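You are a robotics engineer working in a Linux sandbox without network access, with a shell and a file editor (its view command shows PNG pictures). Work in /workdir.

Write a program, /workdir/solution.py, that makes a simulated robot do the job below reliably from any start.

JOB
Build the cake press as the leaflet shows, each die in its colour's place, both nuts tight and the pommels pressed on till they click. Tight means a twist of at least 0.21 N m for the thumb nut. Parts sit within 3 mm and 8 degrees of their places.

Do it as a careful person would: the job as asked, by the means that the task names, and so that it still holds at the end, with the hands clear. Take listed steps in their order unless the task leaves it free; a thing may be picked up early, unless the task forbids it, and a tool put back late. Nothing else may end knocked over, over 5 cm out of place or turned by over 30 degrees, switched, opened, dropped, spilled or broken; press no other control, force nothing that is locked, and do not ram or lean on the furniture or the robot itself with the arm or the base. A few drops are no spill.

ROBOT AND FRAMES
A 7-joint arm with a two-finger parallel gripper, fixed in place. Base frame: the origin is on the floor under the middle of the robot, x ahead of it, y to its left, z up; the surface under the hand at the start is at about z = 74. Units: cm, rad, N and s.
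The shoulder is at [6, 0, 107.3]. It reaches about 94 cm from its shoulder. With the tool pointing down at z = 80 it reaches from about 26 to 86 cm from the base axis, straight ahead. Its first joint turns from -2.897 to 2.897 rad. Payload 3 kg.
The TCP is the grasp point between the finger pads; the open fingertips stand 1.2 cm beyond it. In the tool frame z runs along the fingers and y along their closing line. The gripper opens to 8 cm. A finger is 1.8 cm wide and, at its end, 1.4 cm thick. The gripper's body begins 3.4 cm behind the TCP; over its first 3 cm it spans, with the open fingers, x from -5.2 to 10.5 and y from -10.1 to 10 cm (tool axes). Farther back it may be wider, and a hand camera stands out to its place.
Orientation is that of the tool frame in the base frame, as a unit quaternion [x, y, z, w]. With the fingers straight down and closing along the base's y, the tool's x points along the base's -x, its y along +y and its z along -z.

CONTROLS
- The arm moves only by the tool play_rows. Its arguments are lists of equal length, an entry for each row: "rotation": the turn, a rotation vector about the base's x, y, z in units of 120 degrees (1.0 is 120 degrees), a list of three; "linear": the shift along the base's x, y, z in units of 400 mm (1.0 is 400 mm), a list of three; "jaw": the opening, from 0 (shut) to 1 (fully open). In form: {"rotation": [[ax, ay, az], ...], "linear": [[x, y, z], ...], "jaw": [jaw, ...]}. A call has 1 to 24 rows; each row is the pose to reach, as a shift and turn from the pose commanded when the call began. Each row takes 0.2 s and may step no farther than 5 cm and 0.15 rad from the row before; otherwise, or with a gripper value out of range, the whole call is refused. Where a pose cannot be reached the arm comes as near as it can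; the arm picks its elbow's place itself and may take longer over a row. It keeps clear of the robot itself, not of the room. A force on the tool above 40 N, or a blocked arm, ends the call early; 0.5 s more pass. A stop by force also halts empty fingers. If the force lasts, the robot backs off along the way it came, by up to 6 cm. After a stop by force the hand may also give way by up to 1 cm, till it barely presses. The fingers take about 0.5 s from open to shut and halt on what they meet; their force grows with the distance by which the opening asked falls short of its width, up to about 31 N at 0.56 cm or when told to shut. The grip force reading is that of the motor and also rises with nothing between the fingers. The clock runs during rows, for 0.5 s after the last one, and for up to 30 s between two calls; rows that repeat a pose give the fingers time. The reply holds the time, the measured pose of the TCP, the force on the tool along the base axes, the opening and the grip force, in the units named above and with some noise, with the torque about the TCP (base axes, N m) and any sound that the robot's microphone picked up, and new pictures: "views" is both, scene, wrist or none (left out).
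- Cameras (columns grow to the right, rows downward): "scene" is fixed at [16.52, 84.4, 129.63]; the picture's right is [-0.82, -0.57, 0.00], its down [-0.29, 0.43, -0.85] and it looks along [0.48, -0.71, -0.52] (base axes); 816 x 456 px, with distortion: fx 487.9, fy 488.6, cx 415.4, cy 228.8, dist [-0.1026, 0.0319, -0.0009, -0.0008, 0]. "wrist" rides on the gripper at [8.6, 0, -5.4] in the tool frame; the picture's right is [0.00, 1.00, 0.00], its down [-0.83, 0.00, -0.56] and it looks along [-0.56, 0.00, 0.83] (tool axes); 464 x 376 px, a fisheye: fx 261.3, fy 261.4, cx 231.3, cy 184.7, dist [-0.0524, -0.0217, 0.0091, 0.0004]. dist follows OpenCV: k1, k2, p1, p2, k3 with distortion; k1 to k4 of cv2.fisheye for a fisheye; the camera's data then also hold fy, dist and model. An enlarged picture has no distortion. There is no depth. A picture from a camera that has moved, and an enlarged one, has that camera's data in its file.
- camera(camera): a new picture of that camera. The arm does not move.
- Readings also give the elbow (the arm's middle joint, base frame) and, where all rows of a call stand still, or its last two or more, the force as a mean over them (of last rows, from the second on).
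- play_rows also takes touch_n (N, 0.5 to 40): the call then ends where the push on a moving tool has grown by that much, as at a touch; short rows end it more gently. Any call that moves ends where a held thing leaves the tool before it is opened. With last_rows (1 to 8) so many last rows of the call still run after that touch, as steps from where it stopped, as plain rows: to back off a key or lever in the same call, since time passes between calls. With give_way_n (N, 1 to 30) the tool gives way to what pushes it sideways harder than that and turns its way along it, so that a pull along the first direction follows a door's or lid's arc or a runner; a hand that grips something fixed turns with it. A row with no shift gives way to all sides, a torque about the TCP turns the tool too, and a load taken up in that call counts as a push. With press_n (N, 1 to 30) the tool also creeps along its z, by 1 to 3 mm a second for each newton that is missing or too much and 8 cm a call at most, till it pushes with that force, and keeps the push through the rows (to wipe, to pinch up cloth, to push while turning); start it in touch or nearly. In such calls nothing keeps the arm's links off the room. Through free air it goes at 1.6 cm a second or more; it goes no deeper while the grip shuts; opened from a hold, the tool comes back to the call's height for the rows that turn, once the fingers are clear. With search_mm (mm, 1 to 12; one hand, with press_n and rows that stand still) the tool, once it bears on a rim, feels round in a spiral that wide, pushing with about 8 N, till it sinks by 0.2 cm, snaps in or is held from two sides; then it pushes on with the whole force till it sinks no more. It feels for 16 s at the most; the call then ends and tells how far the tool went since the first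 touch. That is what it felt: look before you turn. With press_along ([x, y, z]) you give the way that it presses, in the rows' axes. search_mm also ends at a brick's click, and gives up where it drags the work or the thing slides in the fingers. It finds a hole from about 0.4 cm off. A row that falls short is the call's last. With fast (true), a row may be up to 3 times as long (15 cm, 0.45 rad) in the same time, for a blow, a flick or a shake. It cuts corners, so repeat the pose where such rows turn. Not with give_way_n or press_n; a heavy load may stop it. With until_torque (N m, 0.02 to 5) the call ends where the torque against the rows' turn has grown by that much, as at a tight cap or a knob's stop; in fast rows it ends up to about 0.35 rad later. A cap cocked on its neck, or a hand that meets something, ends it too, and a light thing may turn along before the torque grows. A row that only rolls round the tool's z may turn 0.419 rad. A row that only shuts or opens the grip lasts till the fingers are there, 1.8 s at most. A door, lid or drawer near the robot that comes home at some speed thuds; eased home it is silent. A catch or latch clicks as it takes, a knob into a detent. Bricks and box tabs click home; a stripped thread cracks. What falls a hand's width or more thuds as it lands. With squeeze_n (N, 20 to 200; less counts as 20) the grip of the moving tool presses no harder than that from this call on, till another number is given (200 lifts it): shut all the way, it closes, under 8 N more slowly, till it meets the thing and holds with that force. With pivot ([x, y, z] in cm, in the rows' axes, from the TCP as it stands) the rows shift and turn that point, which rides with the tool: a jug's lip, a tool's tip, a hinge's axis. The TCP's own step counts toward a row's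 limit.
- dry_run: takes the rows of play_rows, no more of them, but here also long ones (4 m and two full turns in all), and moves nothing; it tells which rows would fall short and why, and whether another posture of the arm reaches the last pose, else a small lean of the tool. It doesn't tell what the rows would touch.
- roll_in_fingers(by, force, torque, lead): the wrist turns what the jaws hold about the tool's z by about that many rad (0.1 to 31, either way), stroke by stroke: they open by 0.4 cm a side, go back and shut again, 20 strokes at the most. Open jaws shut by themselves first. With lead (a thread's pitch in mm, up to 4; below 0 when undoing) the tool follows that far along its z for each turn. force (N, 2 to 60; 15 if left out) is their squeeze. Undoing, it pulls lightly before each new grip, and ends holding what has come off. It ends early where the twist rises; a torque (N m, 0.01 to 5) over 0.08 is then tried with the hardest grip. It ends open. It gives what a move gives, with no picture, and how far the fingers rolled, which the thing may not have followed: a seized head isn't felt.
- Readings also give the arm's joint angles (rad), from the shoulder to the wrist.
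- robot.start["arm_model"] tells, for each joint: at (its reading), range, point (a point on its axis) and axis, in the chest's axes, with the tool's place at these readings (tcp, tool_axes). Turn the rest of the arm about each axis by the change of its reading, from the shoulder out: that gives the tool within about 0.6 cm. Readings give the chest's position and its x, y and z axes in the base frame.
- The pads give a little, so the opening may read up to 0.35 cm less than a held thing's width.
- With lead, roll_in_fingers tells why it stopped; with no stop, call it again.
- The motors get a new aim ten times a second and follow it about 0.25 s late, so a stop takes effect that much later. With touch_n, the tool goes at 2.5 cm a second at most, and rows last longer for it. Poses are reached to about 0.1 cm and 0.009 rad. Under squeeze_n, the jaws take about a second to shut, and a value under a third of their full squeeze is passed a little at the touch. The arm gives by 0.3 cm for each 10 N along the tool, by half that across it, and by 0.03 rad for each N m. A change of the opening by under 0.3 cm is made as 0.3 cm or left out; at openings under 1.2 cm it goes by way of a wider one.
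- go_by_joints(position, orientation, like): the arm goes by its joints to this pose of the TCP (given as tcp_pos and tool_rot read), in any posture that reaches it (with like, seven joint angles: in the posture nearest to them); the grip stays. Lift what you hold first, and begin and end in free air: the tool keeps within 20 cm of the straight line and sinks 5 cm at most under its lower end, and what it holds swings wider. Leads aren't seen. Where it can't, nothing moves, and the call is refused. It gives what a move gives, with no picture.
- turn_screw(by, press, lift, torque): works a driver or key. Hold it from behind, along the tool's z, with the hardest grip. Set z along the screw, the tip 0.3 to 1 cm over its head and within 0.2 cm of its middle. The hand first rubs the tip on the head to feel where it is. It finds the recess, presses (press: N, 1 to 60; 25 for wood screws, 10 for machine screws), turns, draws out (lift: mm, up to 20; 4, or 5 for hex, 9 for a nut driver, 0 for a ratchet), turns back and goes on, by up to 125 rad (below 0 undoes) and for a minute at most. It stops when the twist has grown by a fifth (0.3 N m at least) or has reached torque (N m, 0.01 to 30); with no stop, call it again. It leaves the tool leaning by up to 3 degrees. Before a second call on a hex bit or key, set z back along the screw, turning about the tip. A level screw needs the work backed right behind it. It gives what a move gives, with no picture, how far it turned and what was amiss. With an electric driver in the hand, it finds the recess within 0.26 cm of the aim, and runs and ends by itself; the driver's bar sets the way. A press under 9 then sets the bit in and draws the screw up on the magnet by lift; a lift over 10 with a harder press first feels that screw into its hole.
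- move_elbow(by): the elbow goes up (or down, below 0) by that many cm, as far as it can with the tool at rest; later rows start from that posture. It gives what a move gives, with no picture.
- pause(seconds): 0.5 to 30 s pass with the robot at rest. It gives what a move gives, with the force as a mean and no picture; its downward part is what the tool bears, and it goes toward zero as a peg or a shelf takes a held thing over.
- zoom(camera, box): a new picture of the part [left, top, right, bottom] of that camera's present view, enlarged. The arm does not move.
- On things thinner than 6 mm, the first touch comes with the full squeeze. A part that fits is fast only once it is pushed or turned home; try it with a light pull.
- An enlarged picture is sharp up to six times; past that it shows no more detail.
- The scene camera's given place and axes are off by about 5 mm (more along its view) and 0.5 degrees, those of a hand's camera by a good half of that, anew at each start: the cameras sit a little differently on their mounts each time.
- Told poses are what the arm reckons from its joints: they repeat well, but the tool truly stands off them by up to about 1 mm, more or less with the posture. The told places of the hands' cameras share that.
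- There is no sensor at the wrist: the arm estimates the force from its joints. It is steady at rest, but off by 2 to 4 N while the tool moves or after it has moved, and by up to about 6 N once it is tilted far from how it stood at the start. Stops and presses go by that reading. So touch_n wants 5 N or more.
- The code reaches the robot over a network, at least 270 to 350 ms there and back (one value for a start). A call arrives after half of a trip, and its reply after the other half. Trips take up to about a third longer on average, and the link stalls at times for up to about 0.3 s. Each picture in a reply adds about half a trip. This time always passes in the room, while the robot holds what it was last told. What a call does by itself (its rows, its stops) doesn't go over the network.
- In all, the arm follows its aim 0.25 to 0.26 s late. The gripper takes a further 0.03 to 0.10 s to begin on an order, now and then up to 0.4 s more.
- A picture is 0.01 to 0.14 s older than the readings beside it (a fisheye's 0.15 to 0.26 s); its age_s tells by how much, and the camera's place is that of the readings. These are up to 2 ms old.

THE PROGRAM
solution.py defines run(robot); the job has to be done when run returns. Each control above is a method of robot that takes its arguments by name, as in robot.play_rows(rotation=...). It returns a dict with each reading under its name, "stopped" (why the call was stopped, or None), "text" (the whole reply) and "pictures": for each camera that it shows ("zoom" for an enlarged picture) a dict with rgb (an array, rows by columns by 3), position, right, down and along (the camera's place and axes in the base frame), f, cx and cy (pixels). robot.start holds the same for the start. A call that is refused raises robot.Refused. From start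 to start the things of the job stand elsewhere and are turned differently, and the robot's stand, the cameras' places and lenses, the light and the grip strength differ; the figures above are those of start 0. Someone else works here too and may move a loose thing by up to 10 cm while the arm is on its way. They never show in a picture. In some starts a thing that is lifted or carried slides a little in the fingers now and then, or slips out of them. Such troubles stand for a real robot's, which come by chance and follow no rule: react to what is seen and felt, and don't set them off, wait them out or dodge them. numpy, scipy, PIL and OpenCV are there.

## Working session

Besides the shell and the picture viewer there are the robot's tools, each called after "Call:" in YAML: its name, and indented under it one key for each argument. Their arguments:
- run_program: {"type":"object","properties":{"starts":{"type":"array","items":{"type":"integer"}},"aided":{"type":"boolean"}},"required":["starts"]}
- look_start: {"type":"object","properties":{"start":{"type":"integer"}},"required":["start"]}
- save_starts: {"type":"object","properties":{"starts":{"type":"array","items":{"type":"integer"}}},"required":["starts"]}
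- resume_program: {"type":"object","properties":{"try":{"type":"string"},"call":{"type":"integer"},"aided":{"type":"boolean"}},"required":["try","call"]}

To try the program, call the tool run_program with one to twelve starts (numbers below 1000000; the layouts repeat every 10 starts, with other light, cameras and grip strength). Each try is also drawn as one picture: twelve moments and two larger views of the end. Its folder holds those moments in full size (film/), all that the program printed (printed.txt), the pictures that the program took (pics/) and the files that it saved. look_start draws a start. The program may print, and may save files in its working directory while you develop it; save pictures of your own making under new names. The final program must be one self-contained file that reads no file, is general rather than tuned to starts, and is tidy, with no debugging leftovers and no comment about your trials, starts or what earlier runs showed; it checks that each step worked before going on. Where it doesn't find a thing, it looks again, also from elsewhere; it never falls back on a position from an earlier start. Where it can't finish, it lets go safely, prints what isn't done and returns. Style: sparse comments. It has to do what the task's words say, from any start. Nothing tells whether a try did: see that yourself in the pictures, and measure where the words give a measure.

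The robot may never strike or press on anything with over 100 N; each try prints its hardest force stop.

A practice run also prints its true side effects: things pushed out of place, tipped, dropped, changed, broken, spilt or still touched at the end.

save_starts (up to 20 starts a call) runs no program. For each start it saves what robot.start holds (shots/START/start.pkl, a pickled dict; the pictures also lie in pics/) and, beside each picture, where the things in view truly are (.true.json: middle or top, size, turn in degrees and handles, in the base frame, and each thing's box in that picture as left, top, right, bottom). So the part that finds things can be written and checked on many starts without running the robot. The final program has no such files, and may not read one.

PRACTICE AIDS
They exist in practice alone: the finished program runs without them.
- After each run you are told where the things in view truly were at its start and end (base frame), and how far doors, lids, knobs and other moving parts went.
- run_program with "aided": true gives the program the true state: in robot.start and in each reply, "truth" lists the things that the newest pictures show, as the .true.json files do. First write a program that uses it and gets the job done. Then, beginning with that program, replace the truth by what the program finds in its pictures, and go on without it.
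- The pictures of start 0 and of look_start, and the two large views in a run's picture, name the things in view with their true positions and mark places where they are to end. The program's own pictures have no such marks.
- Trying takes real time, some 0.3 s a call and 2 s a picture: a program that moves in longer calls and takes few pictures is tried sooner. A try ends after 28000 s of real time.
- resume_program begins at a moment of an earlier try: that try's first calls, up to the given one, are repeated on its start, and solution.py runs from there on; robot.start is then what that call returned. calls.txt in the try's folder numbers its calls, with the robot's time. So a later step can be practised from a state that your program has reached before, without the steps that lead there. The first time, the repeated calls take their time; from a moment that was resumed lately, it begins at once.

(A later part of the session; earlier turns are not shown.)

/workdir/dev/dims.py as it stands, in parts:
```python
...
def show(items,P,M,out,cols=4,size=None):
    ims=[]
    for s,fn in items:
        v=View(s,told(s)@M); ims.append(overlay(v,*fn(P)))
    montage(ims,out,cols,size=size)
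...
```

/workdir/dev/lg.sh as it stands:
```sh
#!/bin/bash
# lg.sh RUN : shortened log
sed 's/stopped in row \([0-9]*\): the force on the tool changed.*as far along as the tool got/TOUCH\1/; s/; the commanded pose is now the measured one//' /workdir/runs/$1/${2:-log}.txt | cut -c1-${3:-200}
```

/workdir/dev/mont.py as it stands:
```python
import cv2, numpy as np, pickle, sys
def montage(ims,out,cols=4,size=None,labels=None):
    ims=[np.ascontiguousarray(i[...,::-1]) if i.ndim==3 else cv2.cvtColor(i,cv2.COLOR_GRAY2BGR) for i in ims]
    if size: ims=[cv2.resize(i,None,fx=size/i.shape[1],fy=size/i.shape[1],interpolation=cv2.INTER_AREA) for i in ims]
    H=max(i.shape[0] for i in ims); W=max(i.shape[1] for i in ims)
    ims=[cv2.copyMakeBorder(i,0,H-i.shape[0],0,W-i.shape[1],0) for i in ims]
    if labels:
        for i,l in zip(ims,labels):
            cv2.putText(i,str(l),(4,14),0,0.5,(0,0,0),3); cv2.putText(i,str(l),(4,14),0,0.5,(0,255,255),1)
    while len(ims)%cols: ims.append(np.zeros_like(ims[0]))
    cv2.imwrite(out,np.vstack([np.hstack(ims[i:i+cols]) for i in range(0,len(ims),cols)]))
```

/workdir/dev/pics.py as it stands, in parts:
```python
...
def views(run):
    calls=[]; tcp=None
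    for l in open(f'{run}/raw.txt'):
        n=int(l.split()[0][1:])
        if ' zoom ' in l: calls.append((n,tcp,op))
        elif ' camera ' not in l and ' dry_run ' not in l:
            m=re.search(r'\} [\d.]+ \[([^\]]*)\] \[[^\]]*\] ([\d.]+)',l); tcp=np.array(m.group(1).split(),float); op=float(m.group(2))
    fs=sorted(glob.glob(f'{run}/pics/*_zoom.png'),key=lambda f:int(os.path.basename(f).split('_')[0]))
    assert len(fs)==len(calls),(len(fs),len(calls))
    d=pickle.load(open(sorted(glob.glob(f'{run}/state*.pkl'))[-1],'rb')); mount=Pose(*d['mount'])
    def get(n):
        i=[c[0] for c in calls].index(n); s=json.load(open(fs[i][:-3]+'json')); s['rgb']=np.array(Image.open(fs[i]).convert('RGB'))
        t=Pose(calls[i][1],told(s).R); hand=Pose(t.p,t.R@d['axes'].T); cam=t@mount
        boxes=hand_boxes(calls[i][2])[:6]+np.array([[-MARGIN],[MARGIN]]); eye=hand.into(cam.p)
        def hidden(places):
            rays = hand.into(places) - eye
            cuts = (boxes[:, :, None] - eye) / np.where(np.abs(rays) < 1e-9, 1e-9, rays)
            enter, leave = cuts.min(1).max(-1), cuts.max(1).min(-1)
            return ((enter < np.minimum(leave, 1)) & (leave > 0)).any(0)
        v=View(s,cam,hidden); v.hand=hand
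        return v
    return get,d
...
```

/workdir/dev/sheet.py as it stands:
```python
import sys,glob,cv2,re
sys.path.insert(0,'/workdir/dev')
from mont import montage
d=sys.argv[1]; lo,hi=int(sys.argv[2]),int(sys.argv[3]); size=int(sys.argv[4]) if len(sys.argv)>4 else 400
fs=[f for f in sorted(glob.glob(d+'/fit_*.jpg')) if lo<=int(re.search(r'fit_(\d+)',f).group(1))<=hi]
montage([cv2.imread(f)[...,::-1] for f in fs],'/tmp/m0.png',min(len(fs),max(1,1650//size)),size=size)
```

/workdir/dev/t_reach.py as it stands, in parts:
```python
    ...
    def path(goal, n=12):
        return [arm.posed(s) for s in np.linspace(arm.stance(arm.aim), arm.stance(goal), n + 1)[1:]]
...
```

Call:
run_program:
  starts: [20,21,22,23,25,27,29,24]

```text
start 20: the program ran to its end; ended at 283 s after 155 calls; force stops 0; side effects: none; picture: runs/028_start20/film.png
truly, at the start (base frame, cm): press base middle [59.4, 6.4, 79.1], turned -95.0 degrees; bed plate middle [73.3, 0.0, 75.6], turned -87.0 degrees; guide bar middle [48.0, 5.4, 74.5], turned 83.0 degrees; yellow pattern die middle [39.5, 42.5, 74.8], turned 155.0 degrees; forming tube middle [52.6, 36.4, 75.7], turned -101.0 degrees; plunger middle [65.3, -23.6, 78.6], turned 165.0 degrees; guide bush middle [55.3, -27.7, 74.9], turned -119.0 degrees; red pattern die middle [79.7, 43.9, 74.8], turned 19.0 degrees; forming tube middle [63.1, 30.3, 75.7], turned 12.0 degrees; plunger middle [59.8, -15.5, 78.6], turned 20.0 degrees; guide bush middle [80.3, -11.4, 74.9], turned -107.0 degrees; green pattern die middle [33.5, 16.7, 74.8], turned -57.0 degrees; forming tube middle [62.5, 39.7, 75.7], turned 26.0 degrees; plunger middle [48.2, -33.9, 78.6], turned 166.0 degrees; guide bush middle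 [50.7, -16.2, 74.9], turned -150.0 degrees; black pommel middle [76.6, -25.6, 75.4], turned -15.0 degrees
truly, at the end (base frame, cm): press base middle [59.4, 6.4, 79.1], turned -95.0 degrees; bed plate middle [59.5, 6.4, 76.0], turned -95.0 degrees; guide bar middle [44.9, 5.5, 74.5], turned 84.0 degrees; yellow pattern die middle [39.5, 42.5, 74.8], turned 155.0 degrees; forming tube middle [52.6, 36.4, 75.7], turned -101.0 degrees; plunger middle [65.3, -23.6, 78.6], turned 165.0 degrees; guide bush middle [55.3, -27.7, 74.9], turned -119.0 degrees; red pattern die middle [81.6, 49.5, 74.8], turned -58.0 degrees; forming tube middle [63.1, 30.3, 75.7], turned 12.0 degrees; plunger middle [59.8, -15.5, 78.6], turned 20.0 degrees; guide bush middle [80.3, -11.4, 74.9], turned -107.0 degrees; green pattern die middle [33.5, 16.7, 74.8], turned -57.0 degrees; forming tube middle [62.5, 39.7, 75.7], turned 26.0 degrees; plunger middle [48.2, -33.9, 78.6], turned 166.0 degrees; guide bush middle [50.7, -16.2, 74.9], turned -150.0 degrees; black pommel middle [76.6, -25.6, 75.4], turned -15.0 degrees
Try 1: the red die is no longer where it was seen.
Try 2: the hand cannot get at the red die.
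Try 3: the hand cannot get at the red die.
Try 4: the hand cannot get at the red die.
Try 5: the hand cannot get at the red die.
Try 6: the hand cannot get at the red die.
Try 7: the hand cannot get at the red die.
Stopped, as 7 tries failed. Not fitted: red die, yellow die, green die, tube, tube, tube, plunger, plunger, plunger, guide bar, bush, bush, bush, thumb nut, thumb nut, pommel, pommel, pommel.

start 21: the program ran to its end; ended at 202 s after 85 calls; force stops 0; side effects: none; picture: runs/028_start21/film.png
truly, at the start (base frame, cm): press base middle [63.5, -7.5, 79.1], turned -89.0 degrees; bed plate middle [74.5, -5.5, 75.6], turned -86.0 degrees; guide bar middle [46.9, -5.1, 74.5], turned 71.0 degrees; yellow pattern die middle [76.9, 34.3, 74.8], turned 44.0 degrees; forming tube middle [71.8, 20.6, 75.7], turned -16.0 degrees; plunger middle [53.0, -26.2, 78.6], turned 8.0 degrees; guide bush middle [40.2, -23.6, 74.9], turned 70.0 degrees; red pattern die middle [35.0, 8.6, 74.8], turned 151.0 degrees; forming tube middle [83.1, 24.3, 75.7], turned -32.0 degrees; plunger middle [64.8, -36.8, 78.6], turned -84.0 degrees; guide bush middle [59.3, -39.0, 74.9], turned 175.0 degrees; green pattern die middle [47.4, 29.3, 74.8], turned 143.0 degrees; forming tube middle [56.2, 17.4, 75.7], turned 160.0 degrees; plunger middle [73.6, -26.5, 78.6], turned -158.0 degrees; guide bush middle [54.2, -49.3, 74.9], turned -26.0 degrees; black pommel middle [67.1, -30.2, 75.4], turned -97.0 degrees
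truly, at the end (base frame, cm): press base middle [63.5, -7.5, 79.1], turned -89.0 degrees; bed plate middle [74.5, -5.5, 75.6], turned -86.0 degrees; guide bar middle [46.9, -5.1, 74.5], turned 71.0 degrees; yellow pattern die middle [76.9, 34.3, 74.8], turned 44.0 degrees; forming tube middle [71.8, 20.6, 75.7], turned -16.0 degrees; plunger middle [53.0, -26.2, 78.6], turned 8.0 degrees; guide bush middle [40.2, -23.6, 74.9], turned 70.0 degrees; red pattern die middle [35.0, 8.6, 74.8], turned 151.0 degrees; forming tube middle [83.1, 24.3, 75.7], turned -32.0 degrees; plunger middle [64.8, -36.8, 78.6], turned -84.0 degrees; guide bush middle [59.3, -39.0, 74.9], turned 175.0 degrees; green pattern die middle [47.4, 29.3, 74.8], turned 143.0 degrees; forming tube middle [56.2, 17.4, 75.7], turned 160.0 degrees; plunger middle [73.6, -26.5, 78.6], turned -158.0 degrees; guide bush middle [54.2, -49.3, 74.9], turned -26.0 degrees; black pommel middle [67.1, -30.2, 75.4], turned -97.0 degrees
Try 1: the base was not felt where it was seen.
Try 2: the base was not felt where it was seen.
Try 3: the base was not felt where it was seen.
Try 4: the base was not felt where it was seen.
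Try 5: the base was not felt where it was seen.
Try 6: the base was not felt where it was seen.
Try 7: the base was not felt where it was seen.
Stopped, as 7 tries failed. Not fitted: bed plate, red die, yellow die, green die, tube, tube, tube, plunger, plunger, plunger, guide bar, bush, bush, bush, thumb nut, thumb nut, pommel, pommel, pommel.

start 22: the program ran to its end; ended at 1513 s after 622 calls; force stops 0; side effects: none; picture: runs/028_start22/film.png
truly, at the start (base frame, cm): press base middle [62.3, 9.5, 79.1], turned -93.0 degrees; bed plate middle [75.8, 6.9, 75.6], turned -94.0 degrees; guide bar middle [42.9, 2.5, 74.5], turned -138.0 degrees; yellow pattern die middle [56.1, 30.7, 74.8], turned -41.0 degrees; forming tube middle [54.2, 39.5, 75.7], turned -90.0 degrees; plunger middle [61.4, -34.0, 78.6], turned 150.0 degrees; guide bush middle [70.1, -37.0, 74.9], turned 102.0 degrees; red pattern die middle [76.1, 47.3, 74.8], turned 78.0 degrees; forming tube middle [68.0, 32.8, 75.7], turned 164.0 degrees; plunger middle [53.8, -19.2, 78.6], turned 85.0 degrees; guide bush middle [63.4, -15.0, 74.9], turned -100.0 degrees; green pattern die middle [58.7, 49.5, 74.8], turned -158.0 degrees; forming tube middle [49.4, 22.9, 75.7], turned 179.0 degrees; plunger middle [77.0, -34.1, 78.6], turned 77.0 degrees; guide bush middle [42.0, -13.8, 74.9], turned 94.0 degrees; black pommel middle [38.1, -21.3, 75.4], turned -25.0 degrees
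truly, at the end (base frame, cm): press base middle [62.3, 9.5, 79.1], turned -93.0 degrees; bed plate middle [62.2, 9.5, 76.0], turned -93.0 degrees; guide bar middle [62.3, 9.5, 82.3], turned -93.0 degrees; forming tube middle [61.9, 1.7, 77.3], turned -94.0 degrees; plunger middle [62.7, 17.3, 81.9], turned -155.0 degrees; guide bush middle [61.9, 1.7, 82.7], turned -161.0 degrees; forming tube middle [62.6, 17.2, 77.3], turned 170.0 degrees; plunger middle [62.2, 9.5, 81.9], turned 118.0 degrees; guide bush middle [62.2, 9.4, 82.7], turned -49.0 degrees; forming tube middle [62.2, 9.4, 77.3], turned 162.0 degrees; plunger middle [61.8, 1.7, 81.8], turned 108.0 degrees; guide bush middle [62.7, 17.3, 82.7], turned 138.0 degrees; black pommel middle [61.8, 1.7, 86.6], turned 16.0 degrees; black pommel middle [62.8, 17.3, 86.7], turned 92.0 degrees; black pommel middle [62.3, 9.5, 86.7], turned 149.0 degrees; thumb nut middle [61.6, -4.0, 83.6], turned -67.0 degrees
Try 1: the part slipped out of the fingers.
Try 1: the part slipped out of the fingers.
Try 1: the part slipped out of the fingers.
Try 1: the part slipped out of the fingers.
Try 1: the part slipped out of the fingers.
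Try 1: the part slipped out of the fingers.
The press is built.

start 23: the program ran to its end; ended at 1686 s after 707 calls; force stops 0; side effects: none; picture: runs/028_start23/film.png
truly, at the start (base frame, cm): press base middle [55.9, 7.7, 79.1], turned 13.0 degrees; bed plate middle [81.3, 5.5, 75.6], turned -96.0 degrees; guide bar middle [52.0, -21.5, 74.5], turned -174.0 degrees; yellow pattern die middle [62.8, 33.9, 74.8], turned -13.0 degrees; forming tube middle [62.6, 22.6, 75.7], turned 51.0 degrees; plunger middle [87.0, -16.9, 78.6], turned -44.0 degrees; guide bush middle [70.6, -5.4, 74.9], turned 130.0 degrees; red pattern die middle [77.7, 34.2, 74.8], turned 121.0 degrees; forming tube middle [51.1, 30.3, 75.7], turned -109.0 degrees; plunger middle [91.0, -25.9, 78.6], turned 8.0 degrees; guide bush middle [72.5, -24.5, 74.9], turned -38.0 degrees; green pattern die middle [70.7, 23.3, 74.8], turned 90.0 degrees; forming tube middle [70.8, 43.4, 75.7], turned -155.0 degrees; plunger middle [78.1, -17.5, 78.6], turned -109.0 degrees; guide bush middle [71.3, -40.9, 74.9], turned 127.0 degrees; black pommel middle [59.2, -11.3, 75.4], turned -13.0 degrees
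truly, at the end (base frame, cm): press base middle [55.8, 7.7, 79.1], turned 13.0 degrees; bed plate middle [55.8, 7.7, 76.0], turned -167.0 degrees; guide bar middle [55.9, 7.8, 82.3], turned -167.0 degrees; forming tube middle [55.7, 7.7, 77.3], turned 39.0 degrees; plunger middle [63.4, 9.5, 81.8], turned -99.0 degrees; guide bush middle [55.8, 7.8, 82.7], turned 143.0 degrees; forming tube middle [48.3, 6.0, 77.3], turned -111.0 degrees; plunger middle [48.3, 6.0, 81.8], turned 6.0 degrees; guide bush middle [48.3, 6.0, 82.7], turned -10.0 degrees; forming tube middle [63.4, 9.6, 77.3], turned -157.0 degrees; plunger middle [55.7, 7.7, 81.8], turned -74.0 degrees; guide bush middle [63.4, 9.6, 82.7], turned -145.0 degrees; black pommel middle [55.8, 7.8, 86.7], turned 11.0 degrees; black pommel middle [63.4, 9.5, 86.6], turned -13.0 degrees; black pommel middle [48.4, 6.0, 86.7], turned -133.0 degrees; thumb nut middle [69.0, 10.9, 83.6], turned 133.0 degrees
Try 1: the part slipped out of the fingers.
Try 1: the part slipped out of the fingers.
Try 1: the part slipped out of the fingers.
Try 1: the part slipped out of the fingers.
Try 1: the part slipped out of the fingers.
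Try 1: the hand met something on its way.
Try 1: the part slipped out of the fingers.
The press is built.

start 25: the program ran to its end; ended at 284 s after 158 calls; force stops 0; side effects: none; picture: runs/028_start25/film.png
truly, at the start (base frame, cm): press base middle [63.3, 3.6, 79.1], turned -91.0 degrees; bed plate middle [73.9, 5.8, 75.6], turned -91.0 degrees; guide bar middle [52.8, 6.1, 74.5], turned -86.0 degrees; yellow pattern die middle [72.0, 34.9, 74.8], turned 21.0 degrees; forming tube middle [44.7, 46.4, 75.7], turned -168.0 degrees; plunger middle [47.2, -37.3, 78.6], turned 90.0 degrees; guide bush middle [55.1, -21.7, 74.9], turned -98.0 degrees; red pattern die middle [52.3, 37.0, 74.8], turned -11.0 degrees; forming tube middle [59.0, 27.0, 75.7], turned 84.0 degrees; plunger middle [52.9, -14.5, 78.6], turned -171.0 degrees; guide bush middle [62.3, -20.3, 74.9], turned -127.0 degrees; green pattern die middle [67.8, 44.2, 74.8], turned -127.0 degrees; forming tube middle [73.5, 26.2, 75.7], turned 7.0 degrees; plunger middle [68.6, -19.4, 78.6], turned 94.0 degrees; guide bush middle [64.9, -43.6, 74.9], turned -86.0 degrees; black pommel middle [48.6, -31.0, 75.4], turned 66.0 degrees
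truly, at the end (base frame, cm): press base middle [63.3, 3.6, 79.1], turned -91.0 degrees; bed plate middle [69.5, 3.4, 75.9], turned -90.0 degrees; guide bar middle [39.4, 4.5, 74.5], turned -74.0 degrees; yellow pattern die middle [72.0, 34.9, 74.8], turned 21.0 degrees; forming tube middle [44.7, 46.4, 75.7], turned -168.0 degrees; plunger middle [47.2, -37.3, 78.6], turned 90.0 degrees; guide bush middle [55.1, -21.7, 74.9], turned -98.0 degrees; red pattern die middle [52.3, 37.0, 74.8], turned -11.0 degrees; forming tube middle [59.0, 27.0, 75.7], turned 84.0 degrees; plunger middle [52.9, -14.5, 78.6], turned -171.0 degrees; guide bush middle [62.3, -20.3, 74.9], turned -127.0 degrees; green pattern die middle [67.8, 44.2, 74.8], turned -127.0 degrees; forming tube middle [73.5, 26.2, 75.7], turned 7.0 degrees; plunger middle [68.6, -19.4, 78.6], turned 94.0 degrees; guide bush middle [64.9, -43.6, 74.9], turned -86.0 degrees; black pommel middle [48.6, -31.0, 75.4], turned 66.0 degrees
Try 1: the part slipped out of the fingers.
Try 2: the bed plate was not seen on its seat.
Try 3: the bed plate was not seen on its seat.
Try 4: the hand cannot get at the bed plate.
Try 5: the hand cannot get at the bed plate.
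Try 6: the hand cannot get at the bed plate.
Try 7: the hand cannot get at the bed plate.
Stopped, as 7 tries failed. Not fitted: bed plate, red die, yellow die, green die, tube, tube, tube, plunger, plunger, plunger, guide bar, bush, bush, bush, thumb nut, thumb nut, pommel, pommel, pommel.

start 27: the program ran to its end; ended at 236 s after 135 calls; force stops 0; side effects: none; picture: runs/028_start27/film.png
truly, at the start (base frame, cm): press base middle [67.3, 9.3, 79.1], turned -88.0 degrees; bed plate middle [79.4, 17.3, 75.6], turned -96.0 degrees; guide bar middle [50.3, 7.6, 74.5], turned 121.0 degrees; yellow pattern die middle [51.9, 44.8, 74.8], turned -170.0 degrees; forming tube middle [48.5, 27.7, 75.7], turned -87.0 degrees; plunger middle [55.4, -14.2, 78.6], turned 4.0 degrees; guide bush middle [62.2, -11.9, 74.9], turned -176.0 degrees; red pattern die middle [78.4, 39.3, 74.8], turned -163.0 degrees; forming tube middle [41.5, 43.5, 75.7], turned 143.0 degrees; plunger middle [77.2, -10.9, 78.6], turned 44.0 degrees; guide bush middle [48.2, -21.7, 74.9], turned -54.0 degrees; green pattern die middle [59.9, 54.3, 74.8], turned 174.0 degrees; forming tube middle [69.7, 37.4, 75.7], turned 176.0 degrees; plunger middle [70.2, -20.8, 78.6], turned -102.0 degrees; guide bush middle [57.8, -24.2, 74.9], turned 68.0 degrees; black pommel middle [71.9, -28.6, 75.4], turned -39.0 degrees
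truly, at the end (base frame, cm): press base middle [67.3, 9.3, 79.1], turned -88.0 degrees; bed plate middle [67.3, 9.3, 76.0], turned -88.0 degrees; guide bar middle [50.3, 7.6, 74.5], turned 121.0 degrees; yellow pattern die middle [51.9, 44.8, 74.8], turned -170.0 degrees; forming tube middle [48.5, 27.7, 75.7], turned -87.0 degrees; plunger middle [55.4, -14.2, 78.6], turned 4.0 degrees; guide bush middle [62.2, -11.9, 74.9], turned -176.0 degrees; red pattern die middle [82.1, 48.4, 74.8], turned -163.0 degrees; forming tube middle [41.5, 43.5, 75.7], turned 143.0 degrees; plunger middle [77.2, -10.9, 78.6], turned 44.0 degrees; guide bush middle [48.2, -21.7, 74.9], turned -54.0 degrees; green pattern die middle [59.9, 54.3, 74.8], turned 174.0 degrees; forming tube middle [69.7, 37.4, 75.7], turned 176.0 degrees; plunger middle [70.2, -20.8, 78.6], turned -102.0 degrees; guide bush middle [57.8, -24.2, 74.9], turned 68.0 degrees; black pommel middle [71.9, -28.6, 75.4], turned -39.0 degrees
Try 1: the red die is no longer where it was seen.
Try 2: the hand cannot get at the red die.
Try 3: the hand cannot get at the red die.
Try 4: the hand cannot get at the red die.
Try 5: the hand cannot get at the red die.
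Try 6: the hand cannot get at the red die.
Try 7: the hand cannot get at the red die.
Stopped, as 7 tries failed. Not fitted: red die, yellow die, green die, tube, tube, tube, plunger, plunger, plunger, guide bar, bush, bush, bush, thumb nut, thumb nut, pommel, pommel, pommel.

start 29: the program ran to its end; ended at 673 s after 365 calls; force stops 0; side effects: none; picture: runs/028_start29/film.png
truly, at the start (base frame, cm): press base middle [62.9, 5.0, 79.1], turned -90.0 degrees; bed plate middle [72.9, 5.6, 75.6], turned -88.0 degrees; guide bar middle [53.7, 3.3, 74.5], turned -87.0 degrees; yellow pattern die middle [45.7, 41.0, 74.8], turned -109.0 degrees; forming tube middle [61.6, 28.3, 75.7], turned -167.0 degrees; plunger middle [58.8, -19.7, 78.6], turned -87.0 degrees; guide bush middle [59.8, -28.0, 74.9], turned -10.0 degrees; red pattern die middle [74.1, 30.0, 74.8], turned 76.0 degrees; forming tube middle [43.6, 17.9, 75.7], turned 114.0 degrees; plunger middle [34.0, -28.9, 78.6], turned 2.0 degrees; guide bush middle [90.7, -26.3, 74.9], turned -25.0 degrees; green pattern die middle [80.3, 11.7, 74.8], turned -2.0 degrees; forming tube middle [58.2, 42.2, 75.7], turned -110.0 degrees; plunger middle [46.7, -25.3, 78.6], turned 159.0 degrees; guide bush middle [46.4, -35.8, 74.9], turned 105.0 degrees; black pommel middle [52.2, -42.6, 75.4], turned 84.0 degrees
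truly, at the end (base frame, cm): press base middle [62.9, 5.0, 79.1], turned -90.0 degrees; bed plate middle [56.3, 5.2, 75.7], turned -90.0 degrees; guide bar middle [49.3, -4.3, 74.5], turned -108.0 degrees; yellow pattern die middle [45.7, 41.0, 74.8], turned -109.0 degrees; forming tube middle [61.6, 28.3, 75.7], turned -167.0 degrees; plunger middle [58.8, -19.7, 78.6], turned -87.0 degrees; guide bush middle [59.8, -28.0, 74.9], turned -10.0 degrees; red pattern die middle [74.1, 30.0, 74.8], turned 76.0 degrees; forming tube middle [43.6, 17.9, 75.7], turned 114.0 degrees; plunger middle [34.0, -28.9, 78.6], turned 2.0 degrees; guide bush middle [90.7, -26.3, 74.9], turned -25.0 degrees; green pattern die middle [80.3, 11.7, 74.8], turned -2.0 degrees; forming tube middle [58.2, 42.2, 75.7], turned -110.0 degrees; plunger middle [46.7, -25.3, 78.6], turned 159.0 degrees; guide bush middle [46.4, -35.8, 74.9], turned 105.0 degrees; black pommel middle [52.2, -42.6, 75.4], turned 84.0 degrees
Try 1: the part slipped out of the fingers.
Try 2: no bed plate was found.
Try 3: no bed plate was found.
Try 4: no bed plate was found.
Try 5: no bed plate was found.
Try 6: no bed plate was found.
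Try 7: no bed plate was found.
Stopped, as 7 tries failed. Not fitted: bed plate, red die, yellow die, green die, tube, tube, tube, plunger, plunger, plunger, guide bar, bush, bush, bush, thumb nut, thumb nut, pommel, pommel, pommel.

start 24: the program ran to its end; ended at 734 s after 397 calls; force stops 0; side effects: none; picture: runs/028_start24/film.png
truly, at the start (base frame, cm): press base middle [67.8, 2.5, 79.1], turned -88.0 degrees; bed plate middle [81.1, 8.1, 75.6], turned -89.0 degrees; guide bar middle [48.0, 21.0, 74.5], turned -142.0 degrees; yellow pattern die middle [73.7, 30.7, 74.8], turned -90.0 degrees; forming tube middle [64.5, 40.6, 75.7], turned 56.0 degrees; plunger middle [71.4, -27.2, 78.6], turned -112.0 degrees; guide bush middle [71.1, -17.7, 74.9], turned 159.0 degrees; red pattern die middle [68.6, 47.5, 74.8], turned -89.0 degrees; forming tube middle [52.3, 39.2, 75.7], turned -7.0 degrees; plunger middle [61.5, -28.1, 78.6], turned -146.0 degrees; guide bush middle [59.7, -9.1, 74.9], turned -173.0 degrees; green pattern die middle [88.1, 32.5, 74.8], turned 72.0 degrees; forming tube middle [65.3, 24.0, 75.7], turned -80.0 degrees; plunger middle [60.1, -19.9, 78.6], turned 15.0 degrees; guide bush middle [77.4, -14.2, 74.9], turned -166.0 degrees; black pommel middle [84.4, -16.4, 75.4], turned 105.0 degrees
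truly, at the end (base frame, cm): press base middle [67.8, 2.5, 79.1], turned -88.0 degrees; bed plate middle [67.8, 2.5, 76.0], turned 92.0 degrees; guide bar middle [48.0, 21.0, 74.5], turned -142.0 degrees; yellow pattern die middle [67.6, 10.3, 76.4], turned -180.0 degrees; forming tube middle [67.6, 10.3, 77.3], turned -47.0 degrees; plunger middle [71.4, -27.2, 78.6], turned -112.0 degrees; guide bush middle [71.1, -17.7, 74.9], turned 159.0 degrees; red pattern die middle [67.8, 2.5, 76.4], turned -123.0 degrees; forming tube middle [58.0, 27.9, 76.7], turned 114.0 degrees; plunger middle [61.5, -28.1, 78.6], turned -146.0 degrees; guide bush middle [59.7, -9.1, 74.9], turned -173.0 degrees; green pattern die middle [68.0, -5.3, 76.4], turned 35.0 degrees; forming tube middle [67.8, 2.5, 77.3], turned -112.0 degrees; plunger middle [60.1, -19.9, 78.6], turned 15.0 degrees; guide bush middle [77.4, -14.2, 74.9], turned -166.0 degrees; black pommel middle [84.4, -16.4, 75.4], turned 105.0 degrees
Try 1: the part slipped out of the fingers.
Try 1: the part slipped out of the fingers.
Try 1: the part slipped out of the fingers.
Try 2: the part slipped out of the fingers.
Try 3: the hand cannot get at the tube.
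Try 4: the tube is no longer where it was seen.
Try 5: the tube is no longer where it was seen.
Try 6: the hand cannot get at the tube.
Try 7: the hand cannot get at the tube.
Stopped, as 7 tries failed. Not fitted: tube, plunger, plunger, plunger, guide bar, bush, bush, bush, thumb nut, thumb nut, pommel, pommel, pommel.
```

```bash
cd /workdir; dev/lg.sh 028_start21 log 200 | head -8; dev/lg.sh 028_start21 raw 200 | sed -n '1,16p'; python dev/sheet.py runs/028_start21 1 10 500
```

```text
#0 PLAN [[0 [move 0.502]] [1 [move 0.181]] [4 [move 0.586]] [9 [tip 0]] [12 [move 0.146]] [17 [move 0.384]]]
#10 feel None [65.34 -7.29 76.83] [0.1 1.6 3.7] [65.289 -7.321 76.342]
#11 TROUBLE the base was not felt where it was seen
#22 feel None [65.35 -7.33 76.83] [0.5 0.9 3.4] [65.331 -7.302 76.355]
#23 TROUBLE the base was not felt where it was seen
#34 feel None [65.3 -7.33 76.84] [0.2 0.5 2.6] [65.326 -7.289 76.37]
#35 TROUBLE the base was not felt where it was seen
#46 feel None [65.34 -7.29 76.86] [0.7 2.8 3.4] [65.322 -7.272 76.339]
#1 play_rows 5 {} 1.8 [46.35 4.24 112] [0 2 1.1] 8 0.1 [0.096 -0.471 0.009 2.419 0.003 1.194 0.103] None
#2 play_rows 6 {} 4 [63.49 3.7 112.25] [-0.4 2.4 0.9] 8 0 [0.079 0.169 -0.016 1.686 0.002 1.464 0.005] None
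#3 zoom 0 {'camera': 'wrist'} None
#4 play_rows 5 {} 6.8 [59.21 -7.08 107.62] [0.9 1.5 0.5] 8 0 [-0.021 -0.037 -0.11 2.101 -0.003 1.073 0.003] None
#5 zoom 0 {'camera': 'wrist'} None
#6 zoom 0 {'camera': 'wrist'} None
#7 play_rows 4 {} 11.5 [59.25 -7.04 107.62] [-0.1 1.2 0.2] 0 20.8 [-0.021 -0.037 -0.11 2.1 -0.005 1.073 0.003] None
#8 play_rows 8 {} 14 [65.34 -7.36 86.52] [-0.2 0 1.6] 0 20.8 [-0.042 0.44 -0.082 2.039 0.056 0.668 -0.3] None
#9 play_rows 16 {'touch_n': 12} 18.1 [65.34 -7.29 78.57] [0.4 1 0.7] 0 20.9 [-0.056 0.609 -0.065 2.014 0.075 0.524 -0.311] None
#10 play_rows 23 {'touch_n': 5} 23.7 [65.34 -7.29 76.83] [0.1 1.6 3.7] 0 20.6 [-0.058 0.649 -0.061 2.002 0.077 0.494 -0.312] None
#11 play_rows 4 {} 25.4 [65.25 -7.32 81.66] [0.2 0.6 -0.4] 0 20.7 [-0.052 0.538 -0.07 2.035 0.066 0.571 -0.307] None
#12 play_rows 6 {'touch_n': 8} 27.6 [65.27 -7.34 84.17] [-0.2 1 -0.6] 7.98 0.1 [-0.051 0.485 -0.073 2.04 0.059 0.618 -0.302] None
#13 play_rows 9 {} 30.3 [65.28 -7.37 112.01] [-0.1 1.6 -0.8] 7.98 0 [-0.04 0.122 -0.089 1.787 0.012 1.234 -0.271] None
#14 play_rows 5 {} 32.3 [63.48 -4.19 112.31] [0.1 0.7 0.6] 7.98 0 [-0.002 0.168 -0.077 1.688 0.01 1.461 -0.01] None
#15 zoom 0 {'camera': 'wrist'} None
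#16 play_rows 4 {} 35.1 [59.15 -6.85 107.59] [0.7 1.3 0.9] 7.98 0.1 [-0.026 -0.037 -0.101 2.1 -0.003 1.08 0.005] None
```

View /tmp/m0.png

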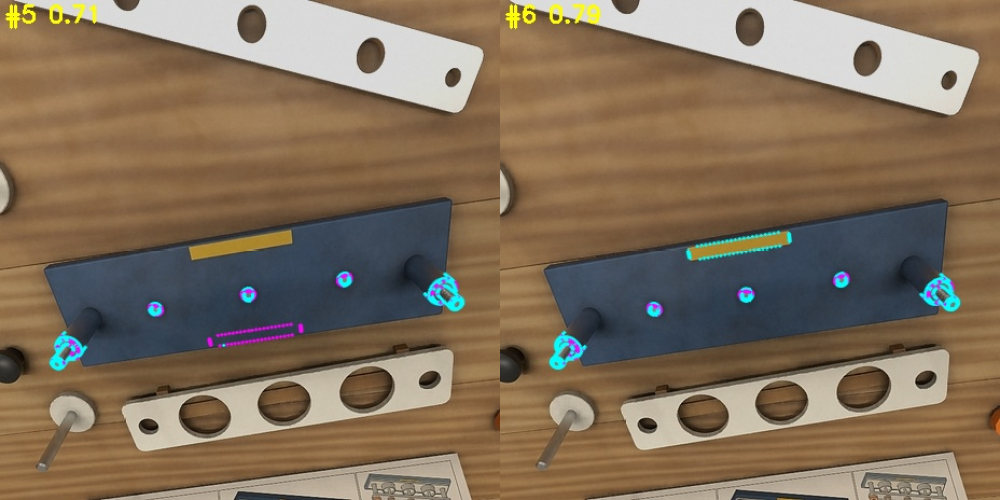

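```bash
cd /workdir; for r in 022_start2 024_start4 024_start7 027_start19 028_start20 028_start27; do echo == $r; dev/lg.sh $r log 170 | grep -m1 -B3 -A3 "no longer"; done; echo; echo ==24; dev/lg.sh 028_start24 log 230 | sed -n '/STEP state06/,$p'
```

```text
== 022_start2
#324 seated guide bar 0.829 [0.005 0.036 0.081]
#324 checkpoint state11.pkl
#329 sight bush 0.049 [0.477 0.517 0.024] 0 [-10 0 -0]
#329 TROUBLE the bush is no longer where it was seen
#329 checkpoint trouble.pkl
#334 inspect [63.494 -15.226 74.071] [[bush 0.042]]
#335 inspect [58.396 -22.629 74.07] [[bush 0.747] [thumb nut 0.291]]
== 024_start4
#274 hold tube 0.758 [0.009 -0.008 3.054] [-0.001 0.001 0.001] [-0.009 -0.012 -0] 4.87
#275 set down [0.034 -0.012 -0.044] TOUCH13 [0.41 0.831 -0.002 1.635 0 0.674 -0.258]
#284 sight tube 0.073 [0.284 -0.645 0.008] [-0 0 -0] [15 0 -0]
#284 TROUBLE the tube is no longer where it was seen
#288 inspect [74.193 22.116 73.99] [[tube 0 0.55 30] [tube 90 0.23 -29]]
#291 inspect [74.013 21.959 73.99] [[tube 0 0.74 83] [tube 90 0.2 -63]]
#294 sight tube 0.784 [-0.052 0.028 0.034] [-0 -0 -0] [-20 0 -0]
== 024_start7
#129 seated red die 0.899 [0.033 0.105 -0.032]
#129 STEP state02.pkl
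#134 sight yellow die 0.132 [-0.586 0.836 0.021] [-0 0 -0] [15 0 -0]
#134 TROUBLE the yellow die is no longer where it was seen
#138 inspect [51.824 44.656 74.06] [[yellow die 0 0.03 -94] [yellow die 90 0.07 -101] [yellow die 180 0.04 -117]]
#139 inspect [53.957 52.483 74.06] [[yellow die 0 0.89 99] [yellow die 90 0.27 -37] [yellow die 180 0.59 39]]
#142 sight yellow die 0.889 [0.036 0.077 0.034] [-0 0 0] [0 0 -0]
== 027_start19
#145 seated red die 0.932 [0.005 0.057 -0.021]
#145 STEP state02.pkl
#150 sight yellow die 0.146 [-0.911 0.906 0.034] [-0 0 0] [15 0 -0]
#150 TROUBLE the yellow die is no longer where it was seen
#154 inspect [45.783 40.949 74.07] [[yellow die 0 0.09 -80] [yellow die 90 0.09 -68] [yellow die 180 0.09 -103]]
#155 inspect [41.11 38.243 74.07] [[yellow die 0 0.87 94] [yellow die 90 0.22 -45] [yellow die 180 0.51 18]]
#158 sight yellow die 0.913 [0.032 0.132 0.054] [-0 0 0] [15 0 -0]
== 028_start20
#105 seated bed plate 0.997 [0.036 -0.004 0.012]
#105 STEP state01.pkl
#110 sight red die 0.047 [-0.379 0.52 -0] [0 -0 -0] [150 0.374 -29.791]
#110 TROUBLE the red die is no longer where it was seen
#114 inspect [79.818 43.88 74.07] [[red die 0 0.12 -74] [red die 90 0.17 -75] [red die 180 0.11 -97]]
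#115 inspect [81.552 49.431 74.07] [[red die 0 0.89 99] [red die 90 0.32 -28] [red die 180 0.61 45]]
#118 inspect [81.587 49.524 74.07] [[red die 0 0.88 97] [red die 90 0.34 -23] [red die 180 0.61 46]]
== 028_start27
#85 seated bed plate 0.988 [-0.007 -0.073 0.047]
#85 STEP state01.pkl
#90 sight red die 0.097 [-0.148 -0.805 0.034] [0 -0 -0] [20 11.145 -9.884]
#90 TROUBLE the red die is no longer where it was seen
#94 inspect [78.368 39.172 74.01] [[red die 0 0.06 -87] [red die 90 0.08 -75] [red die 180 0.06 -111]]
#95 inspect [82.151 48.472 74.01] [[red die 0 0.87 95] [red die 90 0.31 -30] [red die 180 0.61 44]]
#98 inspect [82.124 48.416 74.01] [[red die 0 0.86 91] [red die 90 0.29 -45] [red die 180 0.6 42]]

==24
#255 STEP state06.pkl
#260 sight tube 0.843 [0.039 0.024 0.011] [0 -0 0] [15 0 -0]
#263 grip 4.87 41.9
#265 hold tube 0.75 [0.061 0 2.942] [0.051 0.003 -0.063] [-0.074 -0.108 -0] 4.87
#269 INJECT tip [47.675 43.197 79.338] 67.801
#273 TROUBLE the part slipped out of the fingers
#277 inspect [49.505 45.436 74] [[tube 0 0.14 -89] [tube 90 0.79 45]]
#280 inspect [48.633 44.419 74] [[tube 0 0.17 -81] [tube 90 0.82 49]]
#283 sight tube 0.542 [0.053 0.02 -0.029] [-0 -0 -0.217] [88.787 -34.176 -35.114]
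#286 grip 4.91 42.1
#288 hold tube 0.826 [1.695 -0.005 1.969] [-0.005 -0.015 0.019] [0.388 -0.076 -0] 4.91
#288 park [50.041 43.075 74.229] 6.493 0 [91.033 24.113 24.674]
#291 hold tube 0.699 [1.778 -0.042 1.914] [0.084 -0.037 -0.055] [0.309 0.156 -0.001] 4.91
#292 set down [0.104 -0.085 -0.004] TOUCH12 [-0.089 1.004 0.796 1.845 -0.12 0.688 -1.784]
#298 inspect [50.006 43.123 74] [[tube 0 0.7 71] [tube 90 0.23 -56]]
#301 sight tube 0.936 [0.053 -0.004 0.009] [0 -0 0] [15 0 -0]
#304 grip 4.85 42
#306 hold tube 0.751 [-0.048 0.004 2.997] [0.001 -0.002 -0.052] [0.048 -0.104 0] 4.85
#307 TROUBLE the part slipped out of the fingers
#312 inspect [62.553 8.654 74] [[tube 0 0.17 -79] [tube 90 0.18 -71]]
#313 inspect [89.92 5.247 74] [[tube 0 0.28 -45] [tube 90 0.56 29]]
#316 inspect [91.787 6.302 74] [[tube 0 0.21 -69] [tube 90 0.33 -17]]
#317 inspect [93.746 -15.829 74] [[tube 0 0.26 -52] [tube 90 0.3 -42]]
#318 inspect [97.218 -11.12 74] [[tube 0 0.28 -47] [tube 90 0.29 -44]]
#319 inspect [98.019 -6.908 74] [[tube 0 0.19 -73] [tube 90 0.24 -53]]
#320 inspect [98.895 -4.147 74] [[tube 0 0.21 -66] [tube 90 0.28 -33]]
#321 inspect [100.334 -0.78 74] [[tube 0 0.22 -58] [tube 90 0.29 -35]]
#322 inspect [101.512 2.508 74] [[tube 0 0.28 -26] [tube 90 0.33 -21]]
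#323 inspect [96.327 10.332 74] [[tube 0 0.22 -63] [tube 90 0.56 27]]
#326 inspect [97.555 10.09 74] [[tube 0 0.18 -75] [tube 90 0.58 33]]
#326 TROUBLE the hand cannot get at the tube
#330 inspect [97.321 9.683 74] [[tube 0 0.2 -69] [tube 90 0.5 14]]
#331 inspect [93.685 -14.52 74] [[tube 0 0.27 -50] [tube 90 0.27 -50]]
#332 inspect [96.8 -11.176 74] [[tube 0 0.28 -48] [tube 90 0.29 -44]]
#333 inspect [98.041 -6.974 74] [[tube 0 0.2 -70] [tube 90 0.37 -21]]
#334 inspect [98.051 -4.148 74] [[tube 0 0.28 -48] [tube 90 0.36 -13]]
#335 inspect [99.272 -0.688 74] [[tube 0 0.26 -54] [tube 90 0.25 -53]]
#336 inspect [100.391 2.631 74] [[tube 0 0.24 -58] [tube 90 0.29 -24]]
#336 TROUBLE the tube is no longer where it was seen
#340 inspect [93.617 -16.049 74] [[tube 0 0.26 -54] [tube 90 0.38 -16]]
#341 inspect [96.568 -11.063 74] [[tube 0 0.34 -32] [tube 90 0.39 -15]]
#342 inspect [98.026 -6.917 74] [[tube 0 0.29 -45] [tube 90 0.41 -5]]
#343 inspect [98.045 -4.006 74] [[tube 0 0.26 -53] [tube 90 0.35 -27]]
#344 inspect [99.226 -0.617 74] [[tube 0 0.25 -57] [tube 90 0.38 -19]]
#345 inspect [100.208 2.648 74] [[tube 0 0.26 -54] [tube 90 0.35 -25]]
#349 inspect [97.918 -4.684 74] [[tube 0 0.32 -37] [tube 90 0.47 5]]
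#350 inspect [99.314 -0.734 74] [[tube 0 0.29 -29] [tube 90 0.59 22]]
#353 inspect [99.006 -0.099 74] [[tube 0 0.26 -54] [tube 90 0.36 -12]]
#354 inspect [98.536 -25.504 74] [[tube 0 0.2 -67] [tube 90 0.29 -21]]
#355 inspect [93.645 -15.964 74] [[tube 0 0.24 -57] [tube 90 0.3 -42]]
#356 inspect [96.719 -11.117 74] [[tube 0 0.24 -57] [tube 90 0.28 -44]]
#356 TROUBLE the tube is no longer where it was seen
#360 inspect [93.584 -15.89 74] [[tube 0 0.27 -51] [tube 90 0.39 -13]]
#361 inspect [96.178 -10.637 74] [[tube 0 0.3 -42] [tube 90 0.33 -33]]
#364 inspect [87.666 -49.619 74] [[tube 0 0.12 -90] [tube 90 0.17 -68]]
#365 inspect [97.061 -24.011 74] [[tube 0 0.17 -78] [tube 90 0.33 -24]]
#366 inspect [93.599 -15.883 74] [[tube 0 0.28 -48] [tube 90 0.32 -36]]
#367 inspect [96.293 -10.552 74] [[tube 0 0.32 -38] [tube 90 0.41 -9]]
#370 inspect [56.227 30.758 74] [[tube 0 0.25 -59] [tube 90 0.24 -55]]
#371 inspect [72.441 52.907 74] [[tube 0 0.14 -88] [tube 90 0.31 -36]]
#374 inspect [62.682 1.845 74] [[tube 0 0.14 -90] [tube 90 0.21 -63]]
#375 inspect [60.796 30.49 74] [[tube 0 0.22 -63] [tube 90 0.46 3]]
#378 inspect [69.361 -49.85 74] [[tube 0 0.08 -105] [tube 90 0.13 -82]]
#379 inspect [98.371 -23.041 74] [[tube 0 0.22 -30] [tube 90 0.45 0]]
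#380 inspect [89.522 -14.511 74] [[tube 0 0.23 -61] [tube 90 0.3 -40]]
#381 inspect [93.643 -15.785 74] [[tube 0 0.34 -32] [tube 90 0.43 -6]]
#382 inspect [96.463 -8.967 74] [[tube 0 0.34 -31] [tube 90 0.51 16]]
#385 inspect [96.566 -7.643 74] [[tube 0 0.19 -73] [tube 90 0.61 42]]
#388 inspect [97.139 -9.156 74] [[tube 0 0.3 -41] [tube 90 0.72 58]]
#388 TROUBLE the hand cannot get at the tube
#392 inspect [95.708 -9.098 74] [[tube 0 0.26 -54] [tube 90 0.69 50]]
#395 inspect [94.244 -9.063 74] [[tube 0 0.27 -51] [tube 90 0.67 43]]
#395 TROUBLE the hand cannot get at the tube
#397 end 1044.214 106.593
```

```bash
cd /workdir; echo ==25; dev/lg.sh 028_start25 log 200 | sed -n '/STEP state00/,$p'; echo ==29; dev/lg.sh 028_start29 log 200 | sed -n '/STEP state00/,$p' | head -20; ls runs/028_start25/film | head -20; python - <<'E'
import sys,glob,cv2
sys.path.insert(0,'/workdir/dev')
from mont import montage
ims=[]
for r in ('028_start25','028_start29','028_start24'):
    fs=sorted(glob.glob(f'/workdir/runs/{r}/pics/*_zoom.png'),key=lambda f:int(f.split('/')[-1].split('_')[0]))
    print(r,[f.split('/')[-1][:3] for f in fs[-30:]])
E
```

```text
==25
#88 STEP state00.pkl
#93 sight bed plate 0.983 [0.244 -0.202 -0.061] [-0 0 0.986] [82.979 0 -0]
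#96 sight bed plate 0.983 [0.007 -0.006 0.022] [-0 0 0.012] [84.152 0 -0]
#99 grip 5.74 31.9
#101 hold bed plate 0.934 [-0.012 -0.037 1.319] [0.01 -0.037 -0.019] [-0.127 0.172 -0.058] 5.74
#101 INJECT at [63.796 3.506 88.129]
#103 TROUBLE the part slipped out of the fingers
#107 seated bed plate 0.245 [0.087 0.031 0.718]
#107 TROUBLE the bed plate was not seen on its seat
#115 base again 0.688 [-0.052 0.037 -0] -0.029
#118 seated bed plate 0.245 [0.2 0.057 0.661]
#118 TROUBLE the bed plate was not seen on its seat
#126 base again 0.673 [-0.018 0.013 -0] -0.028
#141 TROUBLE the hand cannot get at the bed plate
#146 TROUBLE the hand cannot get at the bed plate
#151 TROUBLE the hand cannot get at the bed plate
#156 TROUBLE the hand cannot get at the bed plate
#158 end 374.027 29.94
==29
#126 STEP state00.pkl
#131 sight bed plate 0.997 [0.526 0.109 -1.16] [-0.227 -0.109 0.48] [86.718 0 -0]
#134 sight bed plate 0.991 [-0.027 -0.027 -0.014] [0 -0 -0.009] [86.884 0 -0]
#137 grip 5.73 42.2
#139 hold bed plate 0.995 [-0.041 -0.01 1.293] [-0.002 -0.01 0.02] [-0.155 -0.064 -0.097] 5.73
#139 INJECT at [57.244 4.964 87.511]
#141 TROUBLE the part slipped out of the fingers
#183 TROUBLE no bed plate was found
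#198 inspect [67.55 65.483 74.02] [[pommel 0 0.49 6] [pommel 72 0.45 0] [pommel 90 0.48 7] [pommel 135 0.46 4] [pommel 180 0.36 -22]]
#219 TROUBLE no bed plate was found
#248 inspect [67.453 65.324 74.02] [[pommel 0 0.49 6] [pommel 72 0.42 -4] [pommel 90 0.44 -3] [pommel 135 0.47 4] [pommel 180 0.35 -25]]
#255 TROUBLE no bed plate was found
#262 inspect [66.779 66.033 74.02] [[pommel 0 0.43 -3] [pommel 72 0.39 -10] [pommel 90 0.41 -6] [pommel 135 0.41 -11] [pommel 180 0.41 -11]]
#291 TROUBLE no bed plate was found
#320 inspect [67.623 65.414 74.02] [[pommel 0 0.52 10] [pommel 72 0.45 0] [pommel 90 0.5 14] [pommel 135 0.43 -5] [pommel 180 0.39 -14]]
#327 TROUBLE no bed plate was found
#342 inspect [67.566 65.345 74.02] [[pommel 0 0.5 8] [pommel 72 0.44 -2] [pommel 90 0.46 3] [pommel 135 0.45 -1] [pommel 180 0.38 -18]]
#363 TROUBLE no bed plate was found
#365 end 858.707 124.33
00_0s.png
01_22s.png
02_42s.png
03_64s.png
04_82s.png
05_100s.png
06_122s.png
07_147s.png
08_177s.png
09_214s.png
10_255s.png
11_284s.png
028_start25 ['088', '092', '096', '101', '105', '112', '115', '119', '124', '131', '135', '137', '141', '144', '148', '150', '154', '157', '160', '162', '164', '166', '169', '171', '174', '176', '180', '182', '185', '187']
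028_start29 ['347', '349', '352', '354', '356', '358', '360', '362', '364', '365', '367', '370', '373', '377', '379', '381', '383', '385', '387', '388', '391', '393', '395', '397', '399', '401', '403', '405', '407', '410']
028_start24 ['403', '404', '407', '408', '409', '412', '413', '414', '415', '416', '418', '419', '420', '422', '423', '424', '426', '427', '428', '429', '430', '431', '434', '435', '437', '438', '441', '442', '444', '445']
```

```bash
cd /workdir; cat > dev/show.py <<'E'
# show.py RUN call call ... : the enlarged pictures of these calls
import sys,glob,os,cv2,numpy as np
sys.path.insert(0,'/workdir/dev')
from mont import montage
run='/workdir/runs/'+sys.argv[1]
calls=[int(l.split()[0][1:]) for l in open(run+'/raw.txt') if ' zoom ' in l]
fs=sorted(glob.glob(f'{run}/pics/*_zoom.png'),key=lambda f:int(os.path.basename(f).split('_')[0]))
ims=[]
for a in sys.argv[2:]:
    if ':' in a: r,a=a.split(':'); run='/workdir/runs/'+r; calls=[int(l.split()[0][1:]) for l in open(run+'/raw.txt') if ' zoom ' in l]; fs=sorted(glob.glob(f'{run}/pics/*_zoom.png'),key=lambda f:int(os.path.basename(f).split('_')[0]))
    i=int(np.argmin(np.abs(np.array(calls)-int(a)))); im=cv2.imread(fs[i]); cv2.putText(im,f'{run[-2:]} #{calls[i]}',(4,24),0,.8,(0,255,255),2); ims.append(im[...,::-1])
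montage(ims,'/tmp/m0.png',min(len(ims),4),size=410)
E
python dev/show.py 028_start25 107 129 140 028_start29:145 028_start24:283 311 313 388
```

```text
(no output)
```

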